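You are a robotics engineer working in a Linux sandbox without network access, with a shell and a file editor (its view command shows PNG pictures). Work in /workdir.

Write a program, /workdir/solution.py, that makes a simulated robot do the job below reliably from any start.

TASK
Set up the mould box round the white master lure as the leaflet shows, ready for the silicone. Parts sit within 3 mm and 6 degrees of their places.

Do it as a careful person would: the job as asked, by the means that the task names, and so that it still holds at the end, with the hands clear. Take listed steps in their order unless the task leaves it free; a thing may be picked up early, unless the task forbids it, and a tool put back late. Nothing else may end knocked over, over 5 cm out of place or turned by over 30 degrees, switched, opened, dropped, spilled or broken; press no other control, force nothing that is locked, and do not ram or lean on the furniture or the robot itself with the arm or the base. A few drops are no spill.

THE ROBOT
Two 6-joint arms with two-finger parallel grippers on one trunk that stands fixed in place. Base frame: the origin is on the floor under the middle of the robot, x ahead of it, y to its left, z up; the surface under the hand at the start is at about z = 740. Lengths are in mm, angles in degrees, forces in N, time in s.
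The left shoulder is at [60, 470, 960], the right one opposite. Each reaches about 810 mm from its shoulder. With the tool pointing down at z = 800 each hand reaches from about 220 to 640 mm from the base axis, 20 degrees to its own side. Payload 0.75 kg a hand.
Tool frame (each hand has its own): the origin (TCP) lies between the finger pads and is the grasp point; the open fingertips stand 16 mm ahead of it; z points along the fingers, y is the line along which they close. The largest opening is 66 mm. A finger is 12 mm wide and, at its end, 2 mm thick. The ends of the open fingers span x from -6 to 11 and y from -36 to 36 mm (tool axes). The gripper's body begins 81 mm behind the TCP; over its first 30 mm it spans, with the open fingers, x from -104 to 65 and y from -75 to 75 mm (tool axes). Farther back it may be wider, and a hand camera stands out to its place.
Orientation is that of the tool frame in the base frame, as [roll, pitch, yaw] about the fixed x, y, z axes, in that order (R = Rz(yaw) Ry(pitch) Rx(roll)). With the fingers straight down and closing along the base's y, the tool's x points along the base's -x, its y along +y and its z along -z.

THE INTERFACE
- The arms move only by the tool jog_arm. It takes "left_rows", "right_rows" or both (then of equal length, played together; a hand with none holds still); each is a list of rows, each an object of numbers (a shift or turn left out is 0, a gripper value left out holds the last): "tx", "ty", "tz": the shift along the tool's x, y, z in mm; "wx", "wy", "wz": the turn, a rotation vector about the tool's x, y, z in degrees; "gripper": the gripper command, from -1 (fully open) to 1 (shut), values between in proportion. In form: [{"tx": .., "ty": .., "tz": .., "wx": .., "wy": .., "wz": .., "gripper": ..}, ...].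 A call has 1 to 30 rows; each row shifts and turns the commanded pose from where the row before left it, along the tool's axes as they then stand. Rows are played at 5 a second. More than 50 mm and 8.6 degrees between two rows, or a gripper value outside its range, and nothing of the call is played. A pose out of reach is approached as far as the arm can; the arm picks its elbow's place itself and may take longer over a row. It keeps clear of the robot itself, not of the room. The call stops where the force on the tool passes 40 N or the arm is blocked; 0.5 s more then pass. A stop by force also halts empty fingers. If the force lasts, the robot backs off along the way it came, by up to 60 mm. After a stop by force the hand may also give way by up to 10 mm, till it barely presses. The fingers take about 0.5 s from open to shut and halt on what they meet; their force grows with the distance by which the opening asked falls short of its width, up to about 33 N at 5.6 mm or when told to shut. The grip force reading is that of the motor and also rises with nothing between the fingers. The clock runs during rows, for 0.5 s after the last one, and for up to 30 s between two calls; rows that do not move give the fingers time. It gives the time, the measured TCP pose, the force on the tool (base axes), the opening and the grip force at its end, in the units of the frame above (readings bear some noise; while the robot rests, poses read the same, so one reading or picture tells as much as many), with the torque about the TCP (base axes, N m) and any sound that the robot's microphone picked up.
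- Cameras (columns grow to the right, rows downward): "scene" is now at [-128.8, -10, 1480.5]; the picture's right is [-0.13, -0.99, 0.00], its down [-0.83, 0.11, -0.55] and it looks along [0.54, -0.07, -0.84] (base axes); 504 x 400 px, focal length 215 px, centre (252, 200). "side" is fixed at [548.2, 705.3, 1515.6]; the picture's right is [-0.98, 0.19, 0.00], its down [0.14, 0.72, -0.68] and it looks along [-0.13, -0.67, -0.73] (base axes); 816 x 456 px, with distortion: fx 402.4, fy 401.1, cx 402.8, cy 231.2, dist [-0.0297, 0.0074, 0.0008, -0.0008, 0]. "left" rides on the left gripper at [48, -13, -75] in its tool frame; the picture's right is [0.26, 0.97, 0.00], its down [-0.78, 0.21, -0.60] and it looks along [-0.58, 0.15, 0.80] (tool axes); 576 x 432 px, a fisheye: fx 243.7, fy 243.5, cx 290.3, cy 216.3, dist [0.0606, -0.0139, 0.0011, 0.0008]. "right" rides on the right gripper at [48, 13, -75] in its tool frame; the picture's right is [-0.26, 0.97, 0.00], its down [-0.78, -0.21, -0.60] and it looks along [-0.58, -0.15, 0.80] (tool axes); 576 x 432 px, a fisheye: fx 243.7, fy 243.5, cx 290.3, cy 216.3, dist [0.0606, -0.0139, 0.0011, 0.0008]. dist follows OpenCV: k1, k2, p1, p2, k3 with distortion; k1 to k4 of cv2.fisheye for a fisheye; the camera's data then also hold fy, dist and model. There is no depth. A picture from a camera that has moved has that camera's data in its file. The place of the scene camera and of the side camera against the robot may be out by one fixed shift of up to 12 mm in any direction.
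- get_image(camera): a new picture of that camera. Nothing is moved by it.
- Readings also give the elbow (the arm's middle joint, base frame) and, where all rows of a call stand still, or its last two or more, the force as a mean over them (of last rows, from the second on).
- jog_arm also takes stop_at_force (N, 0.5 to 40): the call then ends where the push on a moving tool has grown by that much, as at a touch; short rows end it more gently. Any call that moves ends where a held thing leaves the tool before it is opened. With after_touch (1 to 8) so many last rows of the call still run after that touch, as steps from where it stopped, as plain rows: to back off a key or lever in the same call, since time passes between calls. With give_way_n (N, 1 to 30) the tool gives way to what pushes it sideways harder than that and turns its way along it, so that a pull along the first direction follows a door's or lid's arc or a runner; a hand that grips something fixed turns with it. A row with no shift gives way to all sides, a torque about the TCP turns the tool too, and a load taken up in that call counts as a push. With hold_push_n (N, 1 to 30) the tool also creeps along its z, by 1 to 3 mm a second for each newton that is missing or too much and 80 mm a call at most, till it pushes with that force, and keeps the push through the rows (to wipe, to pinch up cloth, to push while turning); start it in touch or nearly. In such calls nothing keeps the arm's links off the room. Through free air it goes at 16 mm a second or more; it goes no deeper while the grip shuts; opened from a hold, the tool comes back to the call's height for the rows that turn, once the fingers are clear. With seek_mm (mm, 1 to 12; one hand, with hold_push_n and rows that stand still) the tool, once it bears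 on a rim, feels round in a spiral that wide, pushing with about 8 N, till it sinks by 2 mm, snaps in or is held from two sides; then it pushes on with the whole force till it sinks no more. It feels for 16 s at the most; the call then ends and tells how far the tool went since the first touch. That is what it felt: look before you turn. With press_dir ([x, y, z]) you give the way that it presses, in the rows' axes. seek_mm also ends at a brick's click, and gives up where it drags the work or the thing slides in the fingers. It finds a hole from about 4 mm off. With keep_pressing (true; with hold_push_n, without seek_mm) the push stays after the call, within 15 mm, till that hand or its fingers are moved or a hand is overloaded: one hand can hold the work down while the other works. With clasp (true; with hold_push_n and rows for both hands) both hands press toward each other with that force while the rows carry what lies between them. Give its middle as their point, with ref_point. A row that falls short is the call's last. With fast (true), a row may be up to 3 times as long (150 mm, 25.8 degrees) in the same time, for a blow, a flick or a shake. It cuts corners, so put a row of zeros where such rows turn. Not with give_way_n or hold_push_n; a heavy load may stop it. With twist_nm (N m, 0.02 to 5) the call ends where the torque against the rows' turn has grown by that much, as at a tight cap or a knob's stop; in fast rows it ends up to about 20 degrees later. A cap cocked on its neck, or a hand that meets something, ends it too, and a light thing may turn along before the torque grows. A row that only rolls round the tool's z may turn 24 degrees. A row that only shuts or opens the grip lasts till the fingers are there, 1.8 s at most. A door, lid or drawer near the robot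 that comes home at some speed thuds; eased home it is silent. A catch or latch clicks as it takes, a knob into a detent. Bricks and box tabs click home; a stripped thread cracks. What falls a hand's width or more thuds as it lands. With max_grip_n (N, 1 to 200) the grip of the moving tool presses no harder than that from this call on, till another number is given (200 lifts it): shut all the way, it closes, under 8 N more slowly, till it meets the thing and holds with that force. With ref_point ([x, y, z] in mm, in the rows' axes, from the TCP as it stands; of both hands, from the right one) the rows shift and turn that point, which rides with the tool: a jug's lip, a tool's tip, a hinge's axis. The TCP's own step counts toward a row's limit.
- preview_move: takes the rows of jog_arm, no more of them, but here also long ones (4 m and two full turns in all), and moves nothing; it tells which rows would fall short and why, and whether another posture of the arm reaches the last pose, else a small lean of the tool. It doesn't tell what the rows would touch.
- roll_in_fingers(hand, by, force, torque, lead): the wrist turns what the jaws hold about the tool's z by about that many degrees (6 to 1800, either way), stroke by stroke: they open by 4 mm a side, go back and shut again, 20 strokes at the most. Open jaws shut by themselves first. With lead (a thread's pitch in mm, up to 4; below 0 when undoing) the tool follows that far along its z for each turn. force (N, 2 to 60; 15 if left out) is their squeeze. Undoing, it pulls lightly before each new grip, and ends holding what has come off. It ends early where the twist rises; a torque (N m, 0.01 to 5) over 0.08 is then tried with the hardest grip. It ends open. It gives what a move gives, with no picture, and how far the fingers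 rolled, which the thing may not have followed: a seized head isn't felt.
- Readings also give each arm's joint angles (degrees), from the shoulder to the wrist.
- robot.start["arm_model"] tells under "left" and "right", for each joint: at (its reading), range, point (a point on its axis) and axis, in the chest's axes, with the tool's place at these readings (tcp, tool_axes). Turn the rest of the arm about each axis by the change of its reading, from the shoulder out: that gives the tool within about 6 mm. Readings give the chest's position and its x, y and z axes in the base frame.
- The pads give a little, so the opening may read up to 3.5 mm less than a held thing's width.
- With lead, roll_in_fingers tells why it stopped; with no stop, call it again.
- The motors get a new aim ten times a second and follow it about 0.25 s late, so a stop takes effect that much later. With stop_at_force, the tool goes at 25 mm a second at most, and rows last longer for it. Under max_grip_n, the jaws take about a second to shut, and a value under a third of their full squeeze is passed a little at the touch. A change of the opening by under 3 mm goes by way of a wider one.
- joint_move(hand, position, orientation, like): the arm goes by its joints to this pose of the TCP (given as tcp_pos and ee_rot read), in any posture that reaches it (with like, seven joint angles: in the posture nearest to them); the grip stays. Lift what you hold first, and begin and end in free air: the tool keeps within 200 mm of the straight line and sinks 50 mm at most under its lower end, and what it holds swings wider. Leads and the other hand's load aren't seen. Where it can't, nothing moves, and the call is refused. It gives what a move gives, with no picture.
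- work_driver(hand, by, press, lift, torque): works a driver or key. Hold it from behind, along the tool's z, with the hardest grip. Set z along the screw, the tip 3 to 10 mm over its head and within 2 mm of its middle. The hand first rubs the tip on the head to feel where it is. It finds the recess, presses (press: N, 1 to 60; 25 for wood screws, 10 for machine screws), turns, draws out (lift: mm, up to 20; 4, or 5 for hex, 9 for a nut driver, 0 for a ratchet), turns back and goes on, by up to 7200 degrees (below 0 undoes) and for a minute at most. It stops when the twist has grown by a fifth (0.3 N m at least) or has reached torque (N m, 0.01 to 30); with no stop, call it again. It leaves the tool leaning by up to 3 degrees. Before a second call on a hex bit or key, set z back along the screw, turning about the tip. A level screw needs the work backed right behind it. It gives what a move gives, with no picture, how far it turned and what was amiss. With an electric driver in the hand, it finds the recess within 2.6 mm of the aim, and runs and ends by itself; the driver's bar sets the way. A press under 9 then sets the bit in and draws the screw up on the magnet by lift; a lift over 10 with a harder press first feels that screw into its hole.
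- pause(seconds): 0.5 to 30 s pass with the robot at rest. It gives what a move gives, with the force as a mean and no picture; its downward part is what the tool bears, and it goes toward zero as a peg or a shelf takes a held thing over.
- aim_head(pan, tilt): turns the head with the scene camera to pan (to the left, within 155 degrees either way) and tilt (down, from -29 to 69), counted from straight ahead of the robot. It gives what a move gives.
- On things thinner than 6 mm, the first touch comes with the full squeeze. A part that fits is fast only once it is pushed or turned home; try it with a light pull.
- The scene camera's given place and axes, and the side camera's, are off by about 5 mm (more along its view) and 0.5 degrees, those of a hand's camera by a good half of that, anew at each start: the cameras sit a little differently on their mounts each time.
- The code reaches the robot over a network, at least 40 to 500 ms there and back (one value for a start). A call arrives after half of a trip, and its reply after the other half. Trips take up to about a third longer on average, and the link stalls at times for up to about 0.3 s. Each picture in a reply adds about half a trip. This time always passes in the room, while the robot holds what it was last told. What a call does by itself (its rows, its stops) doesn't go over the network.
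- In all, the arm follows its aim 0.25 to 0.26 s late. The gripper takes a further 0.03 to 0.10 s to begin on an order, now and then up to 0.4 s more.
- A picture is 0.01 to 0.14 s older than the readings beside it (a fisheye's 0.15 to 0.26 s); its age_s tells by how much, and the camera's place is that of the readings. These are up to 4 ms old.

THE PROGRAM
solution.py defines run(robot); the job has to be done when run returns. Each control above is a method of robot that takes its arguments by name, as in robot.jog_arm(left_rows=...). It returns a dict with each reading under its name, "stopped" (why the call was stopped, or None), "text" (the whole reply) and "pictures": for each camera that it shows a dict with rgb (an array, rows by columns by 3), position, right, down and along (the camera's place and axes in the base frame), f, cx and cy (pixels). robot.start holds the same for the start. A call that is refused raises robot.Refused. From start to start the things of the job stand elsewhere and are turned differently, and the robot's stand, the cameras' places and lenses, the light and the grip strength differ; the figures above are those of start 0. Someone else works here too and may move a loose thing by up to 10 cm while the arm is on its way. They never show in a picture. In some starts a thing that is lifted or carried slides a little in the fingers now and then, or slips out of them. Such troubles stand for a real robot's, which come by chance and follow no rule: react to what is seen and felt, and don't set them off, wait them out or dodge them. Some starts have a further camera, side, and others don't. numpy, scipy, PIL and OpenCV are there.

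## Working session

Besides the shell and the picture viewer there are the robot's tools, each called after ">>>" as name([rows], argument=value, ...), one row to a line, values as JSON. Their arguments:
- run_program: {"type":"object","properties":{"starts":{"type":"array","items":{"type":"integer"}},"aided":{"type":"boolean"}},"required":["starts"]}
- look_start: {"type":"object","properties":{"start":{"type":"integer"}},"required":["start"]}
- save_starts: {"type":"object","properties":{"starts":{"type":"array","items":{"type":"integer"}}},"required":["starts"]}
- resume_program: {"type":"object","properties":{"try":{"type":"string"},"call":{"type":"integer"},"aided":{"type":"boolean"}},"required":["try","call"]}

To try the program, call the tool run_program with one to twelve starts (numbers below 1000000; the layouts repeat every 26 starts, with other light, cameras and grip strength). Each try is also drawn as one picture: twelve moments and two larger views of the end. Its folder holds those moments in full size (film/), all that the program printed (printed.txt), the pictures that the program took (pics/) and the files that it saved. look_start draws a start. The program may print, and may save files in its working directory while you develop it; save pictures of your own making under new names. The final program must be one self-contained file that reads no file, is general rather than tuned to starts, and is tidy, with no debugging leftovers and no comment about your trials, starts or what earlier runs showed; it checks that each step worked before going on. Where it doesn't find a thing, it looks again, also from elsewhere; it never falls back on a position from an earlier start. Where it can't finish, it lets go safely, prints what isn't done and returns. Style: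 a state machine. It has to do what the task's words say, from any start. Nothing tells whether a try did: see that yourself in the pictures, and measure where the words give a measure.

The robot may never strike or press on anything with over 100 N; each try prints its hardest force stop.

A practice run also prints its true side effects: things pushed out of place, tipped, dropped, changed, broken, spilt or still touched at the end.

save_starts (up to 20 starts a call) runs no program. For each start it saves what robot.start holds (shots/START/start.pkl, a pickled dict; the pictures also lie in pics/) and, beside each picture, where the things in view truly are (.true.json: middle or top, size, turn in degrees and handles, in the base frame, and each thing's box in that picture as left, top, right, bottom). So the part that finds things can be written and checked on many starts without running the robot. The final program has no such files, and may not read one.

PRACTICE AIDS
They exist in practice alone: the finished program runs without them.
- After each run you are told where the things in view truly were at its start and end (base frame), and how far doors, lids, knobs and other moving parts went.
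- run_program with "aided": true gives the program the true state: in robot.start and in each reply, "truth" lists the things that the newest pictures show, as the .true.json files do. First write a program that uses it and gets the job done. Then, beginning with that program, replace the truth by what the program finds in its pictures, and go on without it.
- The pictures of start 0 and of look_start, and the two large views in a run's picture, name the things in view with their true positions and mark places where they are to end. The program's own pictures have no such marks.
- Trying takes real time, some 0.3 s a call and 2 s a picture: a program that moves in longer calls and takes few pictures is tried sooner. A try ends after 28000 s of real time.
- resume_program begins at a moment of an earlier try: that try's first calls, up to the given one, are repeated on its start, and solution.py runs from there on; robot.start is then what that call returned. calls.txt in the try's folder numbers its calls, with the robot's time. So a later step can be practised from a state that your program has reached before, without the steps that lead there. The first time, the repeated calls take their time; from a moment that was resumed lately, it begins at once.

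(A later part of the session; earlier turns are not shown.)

```bash
cd /workdir; grep -n "ROOM\|TABLE =\|TABLE," parts/*.py | head -20; sed -n '/^def find_surroundings/,/^def /p' parts/57_finder.py; cat tmp/p1.py; cat parts/90_dev.py | head -130
```

```text
parts/25_parts.py:3:TABLE, BOARD = 740., 749.
parts/40_scene.py:130:ROOM = Shape([Solid([(x * (1 + (x == 560)), y, z) for x, y in TABLE_OUTLINE for z in (-60, 0)]),
parts/57_finder.py:112:    scene.fixtures['room'] = ROOM, best_match(ROOM, corners, views, (20, 20, 0, 0, 0, .7), blockers).pose
parts/60_planner.py:137:        level = (np.ptp(floors, axis=1) < .5) & np.isin(floors[:, 0].round(), (TABLE, BOARD))
parts/90_dev.py:11:_SH = {id(k.shape): n for n, k in KINDS.items()} | {id(s): n for n, s in LANDMARKS.items()} | {id(ROOM): 'room', id(LEAFLET): 'leaflet'}
def find_surroundings(scene, views):
    """Adds the table with the wall at its right end, and the leaflet that stands behind the plate."""
    blockers = scene.things(['room', 'leaflet'])
    corners = [shift(x, y, TABLE) for x in range(220, 400, 50) for y in range(-770, -580, 50)]
    scene.fixtures['room'] = ROOM, best_match(ROOM, corners, views, (20, 20, 0, 0, 0, .7), blockers).pose
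    behind = scene.pose_of('plate')[:2, 3] + np.array([(80, -450), (450, 450)])
    for peak in Overhead(views, *behind, BOARD, blockers).peaks('print', rectangle(50, LEAFLET_HALF), range(-24, 25, 4), 1, .02):
        feet = [shift(0, 0, TABLE - BOARD) @ peak.pose @ shift(x, y, 0) for x in (-90, -70, -50) for y in (-25, 25)]
        facing = sorted(views, key=lambda view: -Edges(view, LEAFLET, feet[2]).count)[:6]
        scene.fixtures['leaflet'] = LEAFLET, best_match(LEAFLET, feet, facing, (10, 20, 0, 0, 0, 4), blockers, 4).pose


def find_plate(scene, views):
from off import *
import json
from scipy.spatial.transform import Rotation
def truth(s):
    T={}
    for c in ['side','scene','left','right']:
        for t in json.load(open(f'/workdir/shots/{s}/pics/000_{c}.true.json'))['things']: T[(t['name'],tuple(t['centre']))]=t
    return list(T.values())
KN={'parting bed':'bed','master lure':'lure','sprue wedge':'wedge','brass key peg':'peg','grooved corner post':'post','long mould wall':'long wall','short mould wall':'short wall'}
def tpose(t): return pose(rz(t['yaw'])@(ry(90) if t['tilt']>60 else np.eye(3)),t['centre'])
def scene_of(s):
    T=truth(s); sc=Scene(); pl=[t for t in T if t['name']=='mould plate'][0]
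    if os.path.exists('fix%d.pkl'%s):
        F=pickle.load(open('fix%d.pkl'%s,'rb')); sc.fixtures|={n:(dict(LANDMARKS,room=ROOM,leaflet=LEAFLET)[n],F[n][1]) for n in F}
    else:
        L=[t for t in T if 'long' in t['name']]; L.sort(key=lambda t:t['centre'][0]); y=L[0]['yaw']+90
        sc.fixtures|={'room':(ROOM,shift(247,-720,740)),'walls board':(WALLS_BOARD,pose(rz(y),(*L[0]['centre'][:2],749))@shift(-50,0,0))}
    sc.fixtures['plate']=(PLATE,pose(rz(pl['yaw']),(*pl['centre'][:2],TABLE+PLATE_TOP)))
    sc.parts=[Part(KN[t['name']],tpose(t)) for t in T if t['name'] in KN]
    return sc
def desc(x):
    d=apply(x.grip,TIP); return '%s%d@%d'%(x.arm.hand[0],angle(x.grip[:3,2],-Z)*np.sign(-x.grip[0,2]+1e-9),d[0])+('s%.0f'%norm(x.askew) if x.askew.any() else '')
def carry_out(sc,arms,e):
    """follows an errand as the job would; returns a description"""
    part,place,stop=e.part,e.place,e.take; txt=desc(stop); passed=e.passed
    if e.spot is not None: part.pose=e.spot; return txt+'v',False
    around=Obstacles(sc.things([part]))
    for _ in range(3):
        direct=not passed and Station(part.kind,sc.seats(place),[stop.arm],around,LEAVING,stop).cheapest()
        if direct: part.pose=direct.pose; part.place,place.part=place,part; return txt,True
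        other=[a for a in arms if a is not stop.arm][0]
        cost,_,give,take=plan_hand_over(sc,part,[(0,stop)],other,Station(part.kind,sc.seats(place),arms,around,LEAVING))
        if not give: break
        stop.arm.joints=stop.arm.joints_for(give.tool); stop.arm.part,stop.arm.hold,stop.arm.opening=part,inv(give.grip),give.width; other.joints=other.home.copy(); other.opening=take.opening
        try: route(sc.things([part])+stop.arm.things(),other,other.joints_for(drawn_back(other,take.tool)[1]))
        except Setback: txt+=' NOROUTE'
        other.joints=other.joints_for(drawn_back(other,take.tool)[1])
        try: route(sc.things([part])+stop.arm.things(),other,other.joints_for(drawn_back(other,take.tool)[0]))
        except Setback: txt+=' NOHOVER'
        stop.arm.part=None; stop.arm.joints=stop.arm.joints_for(drawn_back(stop.arm,give.tool)[1]); stop.arm.opening=give.opening
        other.joints=other.joints_for(take.tool); other.part,other.hold=part,inv(take.grip)
        try: route(sc.things([part])+other.things(),stop.arm,stop.arm.home)
        except Setback: txt+=' NOHOME'
        other.part=None
        stop,passed=take,False; txt+='>%s(%.0f)'%(desc(take),cost)
    part.pose=sc.seats(place)[0]; part.place,place.part=place,part; return txt+' STUCK',True
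if __name__=='__main__':
  st=pickle.load(open('/workdir/shots/0/start.pkl','rb')); arms=[Arm(Fake(st),h) for h in HANDS]
  for s in map(int,sys.argv[1:]):
    sc=scene_of(s); txt=[]; t0=time.time()
    for places in sc.steps:
        k=places[0].kind; w=[]
        while any(p.part is None for p in places):
            loose=[p for p in sc.parts if p.kind is k and not p.place]; free=[p for p in places if p.part is None]
            e=plan(sc,arms,loose,free) or plan_clearing(sc,arms,loose[0])
            if e is None or len(w)>12: w.append('NONE'); loose[0].pose=sc.seats(free[0])[0]; loose[0].place,free[0].part=free[0],loose[0]; continue
            d,done=carry_out(sc,arms,e); w.append(('CLEAR-' if not e.place else '')+(d if k.wall else d[0]+'v'*(not done)+'>'*d.count('>')))
        txt.append(k.name[:4]+' '+' '.join(w))
    print(s,'%.0fs'%(time.time()-t0),' | '.join(txt),flush=True)


# ================================================================ DEV ONLY
import resource, pickle, time, os, sys, traceback
np.set_printoptions(suppress=True, linewidth=220, precision=1, floatmode='fixed')
def heading(v): return np.degrees(np.arctan2(v[1], v[0]))
DEV = dict(limit=1500, skip=())
_LOG, _EV, _S = open('log.txt', 'w', buffering=1), [], dict(clock=0, truth=[], calls=0, pics=0, job=None, t0=time.time())
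_NAMES = {'parting bed': 'bed', 'master lure': 'lure', 'sprue wedge': 'wedge', 'brass key peg': 'peg', 'grooved corner post': 'post',
          'long mould wall': 'long wall', 'short mould wall': 'short wall', 'mould plate': 'plate'}
_SH = {id(k.shape): n for n, k in KINDS.items()} | {id(s): n for n, s in LANDMARKS.items()} | {id(ROOM): 'room', id(LEAFLET): 'leaflet'}
def _note(*a): print('%6.1f c%d' % (_S['clock'], _S['calls']), *a, file=_LOG)
class _Stop(Exception): pass
class _Proxy:
    def __init__(s, r): s.r, s.start, s.Refused = r, r.start, r.Refused
    def __getattr__(s, n):
        def call(**k):
            if _S['clock'] > DEV['limit']: raise _Stop()
            r = getattr(s.r, n)(**k); _S['calls'] += 1; _S['clock'] = r.get('clock', _S['clock']); _S['truth'] = r.get('truth') or _S['truth']
            if n == 'get_image': _S['pics'] += 1
            if r.get('stopped') or 'seek_mm' in k or 'short by' in r['text'] or 'heard' in r['text'] or 'sound' in r['text']:
                _note('   !', n, r.get('stopped'), ' / '.join(l for l in r['text'].split('\n') if not l.startswith(('left_', 'right_', 'chest', 'head', 'clock', 'truth')))[:420])
            _EV.append(('call', _S['calls'], n, {a: b for a, b in k.items() if 'rows' not in a}, {a: b for a, b in r.items() if a not in ('pictures', 'text', 'truth')}))
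            return r
        return call
def _true(name, T):
    c = [t for t in _S['truth'] if _NAMES.get(t['name']) == name]
    return min(c, key=lambda t: norm(T[:3, 3] - t['centre'])) if c else None
def _rel(name, T):
    """truth of a part against its seat, in the true plate's frame"""
    t, p, P = _true(name, T), _true('plate', T), _S['job'].scene.fixtures['plate'][1]
    if not t or not p: return 'T?'
    return 'TRUE %s t%d' % (np.array(t['centre']) - p['centre'] - (T[:3, 3] - P[:3, 3]), t['tilt'])
_look = Arm.look
def _look2(s):
    v = _look(s); v.n = _S['pics']; v.call = _S['calls']
    _EV.append(('view', v.n, s.hand, v.joints, v.opening, v.pose.copy(), s.mount, s.tint, cv2.imencode('.jpg', v.rgb, [1, 96])[1], (v.focal, v.centre, v.dist), _S['truth'])); return v
Arm.look = _look2
_locate = locate
def locate(shape, T, views, spread, blockers=(), tries=1):
    m = _locate(shape, T, views, spread, blockers, tries)
    if len(views) == 1 and hasattr(views[0], 'n'): name = 'assembly' if shape is _S.get('assembly') else _SH.get(id(shape)); _EV.append(('match', views[0].n, name, T, m.pose, m.score, m.count, views[0].pose.copy(), spread)); _S['m', name] = m
    return m
def _wrap(name, after):
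    f = getattr(Job, name)
    def g(s, *a, **k):
        _S['job'] = s
        try: r = f(s, *a, **k)
        except Setback as e:
            if name.upper() in State.__members__: _note(name.upper(), 'SETBACK', e, 'p%d' % _S['pics'])
            raise
        after(s, r); return r
    setattr(Job, name, g)
def _sc(n): m = _S.get(('m', n)); return '%.2f/%d' % (m.score, m.count) if m else '-'
def _survey(s, r):
    _note('SURVEY', 'p%d' % _S['pics'], len(s.calibration.sightings), 'sightings', s.calibration.values[:30], 'real %.0f' % (time.time() - _S['t0']), os.cpu_count())
    for n, (_, T) in s.scene.fixtures.items(): _note('  ', n, T[:3, 3], '%.1f' % heading(T[:, 0]))
    _note('  ', *['%s %s t%.0f;' % (p.kind.name, p.pose[:3, 3].round().astype(int), angle(p.pose[:3, 2], Z)) for p in s.scene.parts])
    _EV.append(('scene', {n: T for n, (_, T) in s.scene.fixtures.items()}, [(p.kind.name, p.pose) for p in s.scene.parts], s.calibration.values))
    s.scene.steps = [st for st in s.scene.steps if st[0].kind.name not in DEV['skip']]
def _stop(x): return '%s tilt%.0f%s o%.0f%s' % (x.arm.hand[0], angle(x.tool[:3, 2], -Z) * np.sign(-x.tool[2, 0]), ' SKEW%s' % x.askew[3:] if x.askew.any() else '', x.opening, apply(x.grip, TIP).round().astype(int))
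def _choose(s, r):
    if r is State.APPROACH: _note('CHOOSE', s.part.kind.name, s.part.pose[:3, 3], '->', s.place and s.place.poses[0][:2, 3], _stop(s.take), 'SPOT %s' % s.spot[:3, 3] if s.spot is not None else '', 'PASS' * s.passed, 'cpu %.0f' % time.process_time())
def _hold(s): return gap(shift(TIP), s.arm.hold @ s.take.grip @ shift(TIP))
def _approach(s, r):
    t = _true(s.part.kind.name, s.part.pose); _note('APPROACH', r.name, 'p%d' % _S['pics'], _sc(s.part.kind.name), s.part.pose[:3, 3], t and t['centre'])
_set_back = Job.set_back
def _set_back2(s, state, trouble):
    if not isinstance(trouble, Setback): _note('FAULT', traceback.format_exc())
    return _set_back(s, state, trouble)
Job.set_back = _set_back2
_wrap('survey', _survey); _wrap('choose', _choose); _wrap('approach', _approach)
_fit_hold = Job.fit_hold
def _fit_hold2(s, view, hold, sigmas, tries=2):
    m = _fit_hold(s, view, hold, sigmas, tries)
    if sigmas[:2] == (1, .5): _S['firm'], _S['slid'] = '%.2f/%d' % (m.score, m.count), ''
    else: _S['slid'] = _S.get('slid', '') + '%.2f,' % m.score
    return m
Job.fit_hold = _fit_hold2
_check_hold = Job.check_hold
def _check_hold2(s, view):
    g = s.arm.gripped; _check_hold(s, view)
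    _S['hold'] = 'hold %s %s %s%s o%.1f' % (_hold(s), _S['firm'], _S['slid'], ' SLID' * (g is not s.arm.gripped), s.arm.opening)
    if sys._getframe(1).f_code.co_name in ('sink', 'hand_over', 'set_down'): _note('    look p%d' % _S['pics'], _S['hold'], *([_now(s)] if sys._getframe(1).f_code.co_name == 'sink' else []))
Job.check_hold = _check_hold2
_wrap('grasp', lambda s, r: _note('GRASP', 'p%d' % _S['pics'], _S['hold'], 'F', s.arm.reply[s.arm.hand + '_grasp_force']))
def _seat(s): return s.scene.base_of(s.place) @ s.seat_pose
def _now(s): return '%s %s' % (gap(s.drift @ _seat(s), s.arm.tool @ s.arm.hold), _rel(s.part.kind.name, _seat(s)))
_wrap('sound', lambda s, r: _note('    sounded', _hold(s)))
_wrap('hover', lambda s, r: _note('    hover', -s.offset(s.drift @ _seat(s))))
_wrap('sink', lambda s, r: _note('    sink ', -s.offset(s.drift @ _seat(s)), 'F', s.arm.reply[s.arm.hand + '_wrist_force']))
_wrap('observe_seat', lambda s, r: _note('  obs p%d' % _S['pics'], -s.offset(r), _sc('assembly'), _S['hold'], _rel(s.part.kind.name, _seat(s))))
for _n in ('search', 'seat', 'set_down', 'inspect', 'recover', 'finish', 'hand_over', 'align', 'examine'): _wrap(_n, lambda s, r, n=_n: n == 'seat' or _note(n.upper(), r and r.name, 'p%d' % _S['pics']))
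_wrap('carry', lambda s, r: r is State.SEAT or _note('CARRY', r.name, _stop(s.leave), s.leave.pose[:3, 3], _stop(s.take) if r is State.HAND_OVER else ''))
_wrap('check', lambda s, r: _note('CHECK', s.part.kind.name, r.name, 'p%d' % _S['pics'], _sc(s.part.kind.name), _rel(s.part.kind.name, s.part.pose)))
_assembly = Scene.assembly
def _assembly2(s):
    shape, parts = _assembly(s); _S['assembly'] = shape; return shape, parts
Scene.assembly = _assembly2
_judge = Job.judge
def _judge2(s, part, views):
    m, ok = _judge(s, part, views); off = misfit(part.kind, m.pose, part.pose)
    if not ok or sys._getframe(1).f_code.co_name == 'check': _note('  judge', part.kind.name, ok, '%.2f/%d' % (m.score, m.count), -off, np.array(foot_moves(part.kind, part.pose, off)), _sc('assembly'), _rel(part.kind.name, part.pose))
    return m, ok
Job.judge = _judge2
_slide = Job.slide
def _slide2(s, tool, **k):
    _slide(s, tool, **k); who = sys._getframe(1).f_code.co_name
    if who in ('tuck_in', 'feed_in', 'wiggle'): _note('    ' + who[:4], gap(s.drift @ _seat(s), s.arm.tool @ s.arm.hold), 'F', s.arm.reply[s.arm.hand + '_wrist_force'], 'o', s.arm.opening, s.arm.reply[s.arm.hand + '_grasp_force'])
Job.slide = _slide2
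_follow = Arm.follow
def _follow2(s, waypoints, rest=1, free=True, **k):
    q0, sag, fr, s0 = s.joints, s.sag, s.friction, s.sense; r = _follow(s, waypoints, rest, free, **k)
    _EV.append(('follow', _S['calls'], s.hand, q0, waypoints[-1], s.aim, s.joints, s0, s.sense, sag, fr, free, r, sys._getframe(1).f_code.co_name)); return r
Arm.follow = _follow2
_ce = chamfer_evidence
def chamfer_evidence(T, view):
    e = _ce(T, view); _note('    chamfer p%d %.2f' % (view.n, e), 'a%.0f d%.0f' % (angle(view.eye - T[:3, 3], Z), norm(view.eye - T[:3, 3])), _rel('peg', T)); return e
def run(robot):
    try: Job(_Proxy(robot)).run()
    except _Stop: _note('TIME UP')
    except Exception: _note(traceback.format_exc()); print(traceback.format_exc()[-150:])
    finally:
        pickle.dump(_EV, open('ev.pkl', 'wb')); j = _S['job']
        print('placed', sum(p.part is not None for p in j.scene.places), 'clock', _S['clock'], 'real %.0f cpu %.0f' % (time.time() - _S['t0'], time.process_time()), 'pics', _S['pics'], 'MB', resource.getrusage(0).ru_maxrss // 1024)
```

```bash
cd /workdir; grep -h "  room" runs/02[1234]*/log.txt | awk '{print $4,$5,$6,$7,$8}' | head -40 | tr '\n' ';'; echo; echo; grep -H "left the tool\|no longer\|hand was stopped\|arm was stopped" runs/0{14,15,17,18,19,20,21,22,23,24}*/log.txt | cut -c1-200 | head -60
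```

```text
[ 250.4 -645.3 740.0] 0.2;[ 251.1 -646.5 740.0] 0.3;[ 246.2 -695.1 740.0] -0.4;[ 295.2 -699.0 740.0] -0.3;[ 306.0 -694.9 740.0] 0.5;[ 246.2 -645.6 740.0] -0.1;[ 353.7 -696.2 740.0] 0.4;[ 296.8 -645.8 740.0] 0.1;[ 240.4 -647.8 740.0] -0.5;[ 243.2 -648.3 740.0] 0.0;[ 311.7 -641.9 740.0] 0.3;[ 249.2 -644.2 740.0] 0.1;[ 264.2 -754.5 740.0] 0.9;[ 292.3 -698.9 740.0] -0.4;[ 307.1 -694.9 740.0] 0.6;[ 244.9 -646.5 740.0] -0.1;[ 250.1 -647.3 740.0] -0.2;[ 248.2 -694.8 740.0] -0.1;[ 244.0 -648.2 740.0] 0.0;[ 244.7 -647.8 740.0] -0.3;[ 310.6 -641.5 740.0] 0.2;[ 245.6 -646.5 740.0] 0.0;[ 250.3 -644.2 740.0] 0.2;[ 262.3 -741.7 740.0] 0.6;[ 290.9 -698.3 740.0] -0.5;[ 247.4 -694.9 740.0] -0.2;[ 245.8 -645.8 740.0] -0.1;[ 245.5 -644.1 740.0] 0.1;[ 245.1 -646.9 740.0] -0.3;[ 250.1 -644.0 740.0] 0.1;[ 352.7 -695.8 740.0] 0.3;[ 249.9 -644.0 740.0] 0.1;

runs/014_start13/log.txt: 233.7 c113 CARRY SETBACK the arm was stopped on its way p34
runs/014_start13/log.txt: 326.0 c161 GRASP SETBACK the part is no longer in the fingers p46
runs/014_start17/log.txt: 123.9 c49    ! jog_arm stopped in row 6 (left hand): the held thing left the tool; the commanded pose is now the measured one left joints allow a turn about the tool's z of: 
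runs/014_start17/log.txt: 123.9 c49 GRASP SETBACK the hand was stopped p19
runs/015_start11/log.txt: 386.5 c200    ! jog_arm stopped in row 6 (left hand): the held thing left the tool; the commanded pose is now the measured one left joints allow a turn about the tool's z of:
runs/015_start11/log.txt: 386.5 c200 SEAT SETBACK the hand was stopped p57
runs/015_start11/log.txt: 475.4 c234 CARRY SETBACK the arm was stopped on its way p66
runs/015_start11/log.txt: 972.7 c535 SEAT SETBACK the hand was stopped p141
runs/015_start18/log.txt: 241.2 c121 SET_DOWN SETBACK the hand was stopped p38
runs/015_start18/log.txt: 566.7 c260 SEAT SETBACK the hand was stopped p75
runs/015_start18/log.txt: 638.4 c293 SEAT SETBACK the hand was stopped p83
runs/015_start18/log.txt: 709.2 c325 SEAT SETBACK the hand was stopped p91
runs/015_start18/log.txt:1000.5 c481    ! jog_arm stopped in row 7 (right hand): the held thing left the tool; the commanded pose is now the measured one right joints allow a turn about the tool's z o
runs/015_start18/log.txt:1000.5 c481 GRASP SETBACK the hand was stopped p128
runs/015_start22/log.txt: 452.9 c233 SEAT SETBACK the hand was stopped p70
runs/015_start22/log.txt: 525.6 c269 SEAT SETBACK the hand was stopped p79
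runs/015_start22/log.txt: 620.8 c325 SEAT SETBACK the hand was stopped p93
runs/015_start22/log.txt: 683.7 c356 SEAT SETBACK the hand was stopped p101
runs/015_start22/log.txt: 790.7 c417 SEAT SETBACK the hand was stopped p116
runs/017_start17/log.txt: 164.4 c75    ! jog_arm stopped in row 7 (left hand): the held thing left the tool; the commanded pose is now the measured one left joints allow a turn about the tool's z of: 
runs/017_start17/log.txt: 164.4 c75 GRASP SETBACK the hand was stopped p25
runs/017_start24/log.txt: 582.3 c276 SEARCH SETBACK the arm was stopped on its way p76
runs/017_start24/log.txt: 619.4 c287 APPROACH SETBACK the arm was stopped on its way p78
runs/017_start24/log.txt: 625.9 c290 INSPECT SETBACK the arm was stopped on its way p78
runs/017_start24/log.txt: 634.1 c294 INSPECT SETBACK the arm was stopped on its way p78
runs/017_start24/log.txt: 659.7 c301 INSPECT SETBACK the arm was stopped on its way p79
runs/017_start24/log.txt: 664.0 c304 INSPECT SETBACK the arm was stopped on its way p79
runs/017_start24/log.txt: 668.0 c307 INSPECT SETBACK the arm was stopped on its way p79
runs/017_start24/log.txt: 672.4 c310 INSPECT SETBACK the arm was stopped on its way p79
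runs/017_start24/log.txt: 695.0 c317 INSPECT SETBACK the arm was stopped on its way p80
runs/017_start24/log.txt: 699.0 c320 INSPECT SETBACK the arm was stopped on its way p80
runs/017_start24/log.txt: 703.1 c323 INSPECT SETBACK the arm was stopped on its way p80
runs/017_start24/log.txt: 707.3 c326 INSPECT SETBACK the arm was stopped on its way p80
runs/017_start24/log.txt: 711.9 c329 INSPECT SETBACK the arm was stopped on its way p80
runs/017_start24/log.txt: 738.4 c336 INSPECT SETBACK the arm was stopped on its way p81
runs/017_start24/log.txt: 757.4 c343 INSPECT SETBACK the arm was stopped on its way p82
runs/017_start24/log.txt: 761.8 c346 INSPECT SETBACK the arm was stopped on its way p82
runs/017_start24/log.txt: 803.9 c357 APPROACH SETBACK the arm was stopped on its way p84
runs/017_start24/log.txt: 838.2 c368 APPROACH SETBACK the arm was stopped on its way p86
runs/017_start24/log.txt: 871.5 c378 APPROACH SETBACK the arm was stopped on its way p88
runs/017_start24/log.txt: 879.6 c382 INSPECT SETBACK the arm was stopped on its way p88
runs/017_start24/log.txt: 903.4 c390 INSPECT SETBACK the arm was stopped on its way p89
runs/017_start24/log.txt: 907.2 c393 INSPECT SETBACK the arm was stopped on its way p89
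runs/017_start24/log.txt: 911.4 c396 INSPECT SETBACK the arm was stopped on its way p89
runs/017_start3/log.txt: 564.9 c348 APPROACH SETBACK the arm was stopped on its way p102
runs/017_start3/log.txt: 600.6 c359 APPROACH SETBACK the arm was stopped on its way p104
runs/017_start3/log.txt: 637.6 c371 APPROACH SETBACK the arm was stopped on its way p106
runs/017_start3/log.txt: 672.2 c382 APPROACH SETBACK the arm was stopped on its way p108
runs/017_start3/log.txt: 688.7 c389 APPROACH SETBACK the arm was stopped on its way p110
runs/017_start3/log.txt: 714.4 c397 APPROACH SETBACK the arm was stopped on its way p112
runs/017_start3/log.txt: 744.7 c406 APPROACH SETBACK the arm was stopped on its way p114
runs/017_start3/log.txt: 771.1 c415 APPROACH SETBACK the arm was stopped on its way p116
runs/017_start3/log.txt: 798.0 c424 APPROACH SETBACK the arm was stopped on its way p118
runs/017_start3/log.txt: 840.5 c438 APPROACH SETBACK the arm was stopped on its way p122
runs/017_start3/log.txt: 854.3 c445 APPROACH SETBACK the arm was stopped on its way p124
runs/017_start3/log.txt: 888.1 c455 APPROACH SETBACK the arm was stopped on its way p126
runs/017_start3/log.txt: 911.9 c463 APPROACH SETBACK the arm was stopped on its way p128
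runs/017_start3/log.txt: 942.8 c472 APPROACH SETBACK the arm was stopped on its way p130
runs/017_start3/log.txt: 976.6 c482 APPROACH SETBACK the arm was stopped on its way p132
runs/018_start24/log.txt: 440.7 c207    ! jog_arm stopped in row 3 (right hand): the held thing left the tool; the commanded pose is now the measured one right joints allow a turn about the tool's z o
```

```bash
cd /workdir; for f in runs/0{18,19,20,21,22,23,24}*/log.txt; do grep -n "left the tool\|no longer in" $f | cut -d: -f1 | while read n; do echo "=== $f"; awk -v n=$n 'NR<=n && /CHOOSE|GRASP|CARRY/ {l[++k]=$0} NR==n {print substr(l[k-1],1,140); print substr(l[k],1,140); print substr($0,1,120)} NR>n && /CHOOSE/ && !d {print substr($0,1,140); d=1}' $f; done; done 2>&1 | head -120; grep -l "" runs/0{18,19,20,21,22,23}*/log.txt | wc -l
```

```text
=== runs/018_start24/log.txt
 387.6 c176 APPROACH GRASP p53 1.00/156 [433.4  19.5 749.1] [437.0, 19.0, 749.0]
 398.4 c184 GRASP p55 hold [ 1.4  0.1 -1.5  0.0  0.0 -0.4] 0.84/141 0.83/141 o34.9 F 32.3
 440.7 c207    ! jog_arm stopped in row 3 (right hand): the held thing left the tool; the commanded pose is now the meas
 445.8 c210 RECOVER CHOOSE p61
=== runs/019_start7/log.txt
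 202.9 c96 CHOOSE lure [295.7  82.3 750.3] -> [-9.5  2.0] l tilt12 o53[-25   0  -4] SPOT [336.0  35.4 748.1]  cpu 54
 213.8 c99 APPROACH GRASP p33 0.91/157 [296.6  81.5 750.0] [297.0, 82.0, 750.0]
 224.4 c107    ! jog_arm stopped in row 6 (left hand): the held thing left the tool; the commanded pose is now the measu
 229.4 c110 RECOVER CHOOSE p34
=== runs/020_start27/log.txt
1450.1 c701 APPROACH GRASP p203 0.18/141 [ 382.8 -268.3  754.8] [388.0, -252.0, 753.0]
1465.4 c710 GRASP p205 hold [-6.0 -0.2 -6.4 -0.4 -0.6  0.5] 0.26/143 0.42,0.38,0.30,0.39,0.33,0.33, SLID o19.1 F 32.9
1483.5 c719 SEAT SETBACK the part is no longer in the fingers p208
1488.3 c722 RECOVER CHOOSE p208
=== runs/020_start27/log.txt
1645.8 c806 APPROACH GRASP p233 0.91/247 [ 614.9 -420.6  776.9] [618.0, -413.0, 777.0]
1657.0 c815 GRASP SETBACK the part is no longer in the fingers p235
1657.0 c815 GRASP SETBACK the part is no longer in the fingers p235
1661.0 c818 RECOVER CHOOSE p235
=== runs/020_start30/log.txt
 164.3 c62 RECOVER CARRY p23
 182.2 c73 RECOVER CARRY p25
 187.8 c76    ! jog_arm stopped in row 3 (left hand): the held thing left the tool; the commanded pose is now the measur
 208.8 c84 RECOVER CHOOSE p27
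=== runs/020_start30/log.txt
 191.9 c78 RECOVER CARRY p26
 203.6 c80 CARRY SET_DOWN l tilt73 o66[37  1 23] [451.4 199.4 757.0] 
 203.6 c81 SET_DOWN SETBACK the part is no longer in the fingers p27
 208.8 c84 RECOVER CHOOSE p27
=== runs/020_start31/log.txt
 161.7 c73 APPROACH GRASP p25 0.99/158 [511.4 132.9 754.0] [513.0, 129.0, 753.0]
 172.1 c82 GRASP p27 hold [-0.1  0.2  0.6  0.1 -1.2  0.2] 0.99/133 0.99,0.99, o34.5 F 32.9
 174.5 c83    ! jog_arm stopped in row 7 (left hand): the held thing left the tool; the commanded pose is now the measur
 177.7 c86 RECOVER CHOOSE p27
=== runs/020_start34/log.txt
 632.8 c373 APPROACH GRASP p108 0.85/162 [ 572.9 -227.9  770.7] [575.0, -226.0, 771.0]
 642.6 c382 GRASP SETBACK the part is no longer in the fingers p110
 642.6 c382 GRASP SETBACK the part is no longer in the fingers p110
 646.5 c385 RECOVER CHOOSE p110
=== runs/021_start25/log.txt
 159.6 c63 CHOOSE lure [464.1 253.7 758.0] -> [-9.5  2.0] l tilt24 o46[-50  -2  -4]   cpu 51
 171.4 c66 APPROACH GRASP p24 0.86/154 [464.1 251.1 757.1] [458.0, 254.0, 758.0]
 185.0 c74    ! jog_arm stopped in row 7 (left hand): the held thing left the tool; the commanded pose is now the measur
 189.9 c77 RECOVER CHOOSE p25
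=== runs/021_start25/log.txt
 969.1 c478 APPROACH GRASP p140 0.93/246 [ 516.6 -422.2  777.0] [516.0, -420.0, 777.0]
 981.8 c487 GRASP SETBACK the part is no longer in the fingers p142
 981.8 c487 GRASP SETBACK the part is no longer in the fingers p142
 986.2 c490 RECOVER CHOOSE p142
=== runs/021_start53/log.txt
 264.4 c138 CHOOSE lure [721.7 247.3 748.5] -> [-9.5  2.0] l tilt-35 SKEW[ 17.2   1.6 -24.5] o61[ 4  0 -4] SPOT [381.0  31.8 748.1]  cpu 61
 277.1 c141 APPROACH GRASP p43 0.98/156 [720.3 246.4 748.8] [718.0, 251.0, 749.0]
 289.7 c151    ! jog_arm stopped in row 5 (left hand): the held thing left the tool; the commanded pose is now the measu
 294.3 c154 RECOVER CHOOSE p44
=== runs/021_start76/log.txt
 289.5 c149 APPROACH GRASP p44 0.96/158 [439.6  17.5 748.8] [442.0, 16.0, 749.0]
 297.7 c157 GRASP SETBACK the part is no longer in the fingers p46
 297.7 c157 GRASP SETBACK the part is no longer in the fingers p46
 301.5 c160 RECOVER CHOOSE p46
=== runs/022_start36/log.txt
 876.4 c440 APPROACH GRASP p129 0.94/248 [ 563.5 -366.6  777.1] [568.0, -363.0, 777.0]
 889.4 c449 GRASP SETBACK the part is no longer in the fingers p131
 889.4 c449 GRASP SETBACK the part is no longer in the fingers p131
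 894.2 c452 RECOVER CHOOSE p131
=== runs/022_start79/log.txt
 127.0 c46 APPROACH GRASP p19 0.95/371 [403.2 272.0 756.6] [401.0, 276.0, 757.0]
 136.2 c54 GRASP p21 hold [-1.3  0.1 -0.1 -0.8 -0.5  0.7] 1.00/260 1.00,1.00, o57.8 F 30.8
 144.2 c57    ! jog_arm stopped in row 5 (left hand): the held thing left the tool; the commanded pose is now the measur
 148.8 c60 RECOVER CHOOSE p22
=== runs/023_start107/log.txt
 347.4 c113 APPROACH GRASP p37 0.98/147 [639.4 390.7 749.7] [631.0, 392.0, 749.0]
 362.5 c122 GRASP p39 hold [ 0.4 -0.4  5.0  0.0  1.4  0.2] 0.93/113 0.91,0.94, o32.6 F 33.5
 367.2 c123    ! jog_arm stopped in row 13 (left hand): the held thing left the tool; the commanded pose is now the meas
 372.1 c126 RECOVER CHOOSE p39
=== runs/023_start117/log.txt
 576.6 c330 CHOOSE post [ 628.6 -188.1  749.7] -> [103.0 -32.0] r tilt35 o36[ 0  0 19]   cpu 133
 583.3 c332 APPROACH GRASP p96 0.71/157 [ 627.4 -188.2  749.4] [628.0, -183.0, 750.0]
 593.3 c340    ! jog_arm stopped in row 7 (right hand): the held thing left the tool; the commanded pose is now the meas
 597.2 c343 RECOVER CHOOSE p97
=== runs/023_start117/log.txt
 759.1 c436 CHOOSE post [ 438.1 -518.6  770.9] -> [-103.0  -32.0] r tilt-0 o36[ 0  0 13]   cpu 154
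 765.3 c439 APPROACH GRASP p125 0.81/176 [ 437.9 -518.5  771.3] [440.0, -515.0, 771.0]
 775.1 c447    ! jog_arm stopped in row 6 (right hand): the held thing left the tool; the commanded pose is now the meas
 778.4 c450 RECOVER CHOOSE p126
=== runs/023_start121/log.txt
 258.1 c125 CHOOSE wedge [571.5 137.9 749.6] -> [83.9  0.0] l tilt10 o44[0 0 0]   cpu 94
 268.9 c129 APPROACH GRASP p40 0.74/74 [571.0 137.6 749.0] [571.0, 134.0, 750.0]
 278.6 c137    ! jog_arm stopped in row 4 (left hand): the held thing left the tool; the commanded pose is now the measu
 282.8 c140 RECOVER CHOOSE p41
=== runs/023_start121/log.txt
1046.9 c466 APPROACH GRASP p136 0.17/144 [ 576.1 -202.0  753.0] [574.0, -204.0, 753.0]
1065.3 c477 GRASP SETBACK the part is no longer in the fingers p138
1065.3 c477 GRASP SETBACK the part is no longer in the fingers p138
1069.5 c480 RECOVER CHOOSE p138
=== runs/023_start121/log.txt
1355.3 c654 APPROACH GRASP p184 0.78/167 [ 471.7 -352.4  779.9] [470.0, -355.0, 780.0]
1364.9 c663 GRASP SETBACK the part is no longer in the fingers p186
1364.9 c663 GRASP SETBACK the part is no longer in the fingers p186
1368.3 c666 RECOVER CHOOSE p186
48
```

```bash
cd /workdir; grep -h "SPOT\|SET_DOWN " runs/0{20,21,22,23}*/log.txt | grep -v "SET_DOWN CHECK" | cut -c1-150 | head -70
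```

```text
 239.2 c98 CHOOSE lure [660.7 263.2 748.5] -> [-9.5  2.0] l tilt-27 SKEW[ 13.3   1.8 -26.8] o63[-12   0  -4] SPOT [314.0  51.7 748.1]  cpu 57
 276.6 c114 CARRY SET_DOWN l tilt-23 o46[-16  -1  -5] [314.0  51.7 748.1] 
 269.4 c118 CHOOSE lure [723.3 243.4 748.7] -> [-9.5  2.0] l tilt-34 SKEW[ 17.0  -0.1 -24.7] o61[ 4  0 -4] SPOT [356.2  13.7 748.1]  cpu 58
 303.5 c133 CARRY SET_DOWN l tilt-30 o44[ 5 -2 -5] [356.2  13.7 748.1] 
 387.9 c179 CARRY SET_DOWN r tilt-26 o27[ 2  0 -2] [ 333.2 -225.0  749.5] 
 429.6 c209 CHOOSE peg [630.5 357.7 750.5] -> [ 66.2 -19.0] l tilt5 o24[0 0 2] SPOT [342.7 -35.9 750.5]  cpu 76
 443.5 c213 CHOOSE peg [460.7 293.2 759.3] -> [ 66.2 -19.0] l tilt-0 o24[0 0 2] SPOT [328.3  -2.3 750.5]  cpu 80
 467.1 c225 CARRY SET_DOWN l tilt0 o18[-1  0  1] [328.3  -2.3 750.5] 
 474.6 c232 CHOOSE peg [371.1 349.2 759.5] -> [ 66.2 -19.0] l tilt-0 o24[0 0 2] SPOT [354.2 -16.2 750.5]  cpu 85
 499.8 c245 CARRY SET_DOWN l tilt-0 o18[0 0 1] [354.2 -16.2 750.5] 
 545.6 c270 CARRY SET_DOWN l tilt-0 o18[4 0 2] [372.2 130.2 750.5] 
 647.7 c326 CARRY SET_DOWN l tilt20 o18[ 3 -1 -2] [537.2  96.7 750.5] 
 884.2 c483 CARRY SET_DOWN r tilt-20 o30[-1  0 16] [ 341.9 -118.0  749.9] 
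 157.1 c70 CHOOSE lure [691.1 399.7 750.1] -> [-9.5  2.0] l tilt9 o53[-25   0  -4] SPOT [ 311.2 -103.9  748.1]  cpu 46
 182.0 c82 CARRY SET_DOWN l tilt11 o47[-24   0  -4] [ 311.2 -103.9  748.1] 
 280.3 c142 CHOOSE peg [519.9  98.3 750.4] -> [-79.0  19.0] l tilt5 o24[0 0 2] SPOT [291.2  33.3 750.5]  cpu 59
 306.6 c155 CARRY SET_DOWN l tilt4 o18[-1  0  1] [291.2  33.3 750.5] 
 314.3 c162 CHOOSE peg [607.9 158.1 750.4] -> [-79.0 -19.0] l tilt-15 o24[-2  0  2] SPOT [284.8 -45.3 750.5]  cpu 66
 346.7 c176 CARRY SET_DOWN l tilt-15 o18[-1  0  2] [284.8 -45.3 750.5] 
 203.6 c80 CARRY SET_DOWN l tilt73 o66[37  1 23] [451.4 199.4 757.0] 
 203.6 c81 SET_DOWN SETBACK the part is no longer in the fingers p27
 345.4 c137 CHOOSE lure [509.8 368.7 754.4] -> [-9.5  2.0] l tilt14 o52[-12   0  -4] SPOT [360.6  -8.0 748.1]  cpu 76
 374.4 c150 CARRY SET_DOWN l tilt-6 o46[-13   0  -5] [360.6  -8.0 748.1] 
 478.7 c209 CHOOSE peg [649.7  44.6 750.4] -> [-79.0  19.0] l tilt45 o24[0 0 2] SPOT [414.0 -86.8 750.5]  cpu 89
 507.9 c222 CARRY SET_DOWN l tilt24 o18[-1  0 -1] [414.0 -86.8 750.5] 
 586.4 c259 CHOOSE peg [ 482.5 -184.7  778.2] -> [-79.0  19.0] r tilt-50 o24[ 0  0 -2] SPOT [ 344.3 -501.8  744.4]  cpu 118
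 628.0 c272 CARRY SET_DOWN r tilt40 o18[ 0  0 -3] [ 344.3 -501.8  744.4] 
1441.8 c813 CARRY SET_DOWN r tilt19 o15[-56   0   6] [316.6 127.2 765.0] 
 150.9 c70 CHOOSE lure [511.9 132.4 755.2] -> [-9.5  2.0] l tilt-3 o53[-25   0  -4] SPOT [428.7  89.9 748.1]  cpu 48
 441.1 c200 CARRY SET_DOWN l tilt22 o18[-3  0  2] [533.4  22.8 750.5] 
 168.3 c76 CARRY SET_DOWN l tilt-30 o46[-12   0  -5] [374.8 454.8 748.1] 
 693.6 c401 CHOOSE post [431.3 -47.6 769.1] -> [-103.0  -32.0] r tilt10 o66[0 0 0] SPOT [353.0  51.1 749.9]  cpu 99
 274.7 c139 CHOOSE peg [624.9 240.7 750.4] -> [-79.0  19.0] l tilt10 o24[0 0 2] SPOT [266.9   3.3 750.5]  cpu 56
 300.3 c152 CARRY SET_DOWN l tilt10 o18[0 0 1] [266.9   3.3 750.5] 
 481.7 c266 CHOOSE post [ 669.3 -304.7  749.6] -> [-103.0  -32.0] r tilt15 o36[ 0  0 13] SPOT [ 455.3 -159.9  749.9]  cpu 73
 506.6 c278 CARRY SET_DOWN r tilt15 o30[ 0  0 14] [ 455.3 -159.9  749.9] 
 132.1 c54 CARRY SET_DOWN l tilt46 o66[-35  -1  -2] [641.3 439.0 748.0] 
 139.0 c61 CHOOSE bed [642.5 438.9 748.3] -> [0.0 0.0] l tilt5 o66[ 0  0 -1] SPOT [293.6 -46.9 748.0]  cpu 50
 159.1 c72 CARRY SET_DOWN l tilt5 o66[-1  0 -3] [293.6 -46.9 748.0] 
 206.9 c104 CHOOSE lure [470.1 303.0 758.0] -> [-9.5  2.0] l tilt-3 o53[-25   0  -4] SPOT [364.0 -23.8 748.1]  cpu 56
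 232.5 c117 CARRY SET_DOWN l tilt1 o47[-26   0  -6] [364.0 -23.8 748.1] 
 151.5 c68 CHOOSE lure [729.8 334.3 748.7] -> [-9.5  2.0] l tilt-40 o50[ 4  0 -4] SPOT [300.4 -64.3 748.1]  cpu 52
 181.2 c81 CARRY SET_DOWN l tilt-40 o44[ 3 -1 -4] [300.4 -64.3 748.1] 
 236.9 c116 CHOOSE wedge [457.2 222.1 758.2] -> [83.9  0.0] l tilt0 o33[2 0 0] SPOT [293.6 -51.3 749.5]  cpu 59
 262.6 c130 CARRY SET_DOWN l tilt1 o27[ 3  0 -1] [293.6 -51.3 749.5] 
 544.9 c294 CHOOSE post [ 676.7 -364.4  750.6] -> [-103.0  -32.0] r tilt10 o36[ 0  0 13] SPOT [ 352.7 -119.7  749.9]  cpu 81
 576.2 c306 CARRY SET_DOWN r tilt11 o30[ 3  0 11] [ 352.7 -119.7  749.9] 
 152.7 c65 CHOOSE lure [715.3 382.8 749.0] -> [-9.5  2.0] l tilt-34 SKEW[-8.5  0.4 12.4] o56[-12   0  -4] SPOT [ 370.2 -112.0  748.1]  cpu 52
 187.3 c80 CARRY SET_DOWN l tilt-36 o46[-12  -1  -4] [ 370.2 -112.0  748.1] 
 247.3 c114 CHOOSE wedge [563.9 435.2 749.9] -> [83.9  0.0] l tilt-0 o33[2 0 0] SPOT [282.2 -18.3 749.5]  cpu 59
 276.6 c128 CARRY SET_DOWN l tilt-1 o27[1 0 0] [282.2 -18.3 749.5] 
 831.6 c488 CARRY SET_DOWN r tilt33 o15[10  0 14] [310.7 118.1 765.0] 
 327.1 c134 CHOOSE wedge [559.3  78.9 749.4] -> [83.9  0.0] l tilt-15 o33[2 0 0] SPOT [273.4  38.9 749.5]  cpu 68
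 366.6 c149 CARRY SET_DOWN l tilt-15 o27[ 3  0 -1] [273.4  38.9 749.5] 
 418.3 c179 CHOOSE peg [669.8 172.1 750.5] -> [66.2 19.0] l tilt30 o24[0 0 2] SPOT [ 384.9 -119.8  750.5]  cpu 78
 452.3 c193 CARRY SET_DOWN l tilt30 o18[-1  0 -1] [ 384.9 -119.8  750.5] 
 264.4 c138 CHOOSE lure [721.7 247.3 748.5] -> [-9.5  2.0] l tilt-35 SKEW[ 17.2   1.6 -24.5] o61[ 4  0 -4] SPOT [381.0  31.8 748.1]  cpu 61
 328.8 c168 CHOOSE lure [735.9 238.4 750.2] -> [-9.5  2.0] l tilt39 o50[ 4  0 -4] SPOT [ 345.3 -134.9  748.1]  cpu 68
 355.5 c180 CARRY SET_DOWN l tilt41 o44[ 3 -1 -5] [ 345.3 -134.9  748.1] 
 469.8 c246 CARRY SET_DOWN r tilt-24 o27[  4   1 -10] [ 336.9 -128.6  749.5] 
 530.6 c277 CARRY SET_DOWN r tilt0 o27[  4   0 -16] [357.9 -28.3 749.5] 
 598.6 c309 CARRY SET_DOWN r tilt-24 o27[  5  -1 -11] [ 379.1 -152.2  749.5] 
 849.6 c397 CARRY SET_DOWN r tilt-0 o27[ 0  0 -9] [ 378.0 -184.2  749.5] 
 895.1 c424 CARRY SET_DOWN r tilt-0 o27[  3   0 -16] [330.6  26.3 749.5] 
 950.4 c455 CARRY SET_DOWN r tilt1 o27[  4   0 -17] [343.0 -98.9 749.5] 
1012.2 c489 CARRY SET_DOWN r tilt1 o27[  5   0 -16] [342.9 -30.4 749.5] 
1071.3 c523 CARRY SET_DOWN r tilt-21 o27[  4   0 -12] [ 324.1 -134.6  749.5] 
1128.3 c551 CARRY SET_DOWN r tilt-0 o27[  2   1 -12] [344.5 -93.7 749.5] 
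1157.9 c571 CARRY SET_DOWN r tilt-21 o27[ 3  1 -8] [356.1 -86.7 749.5] 
1239.5 c623 CARRY SET_DOWN r tilt-0 o27[  5   1 -10] [346.9 -90.8 749.5] 
```

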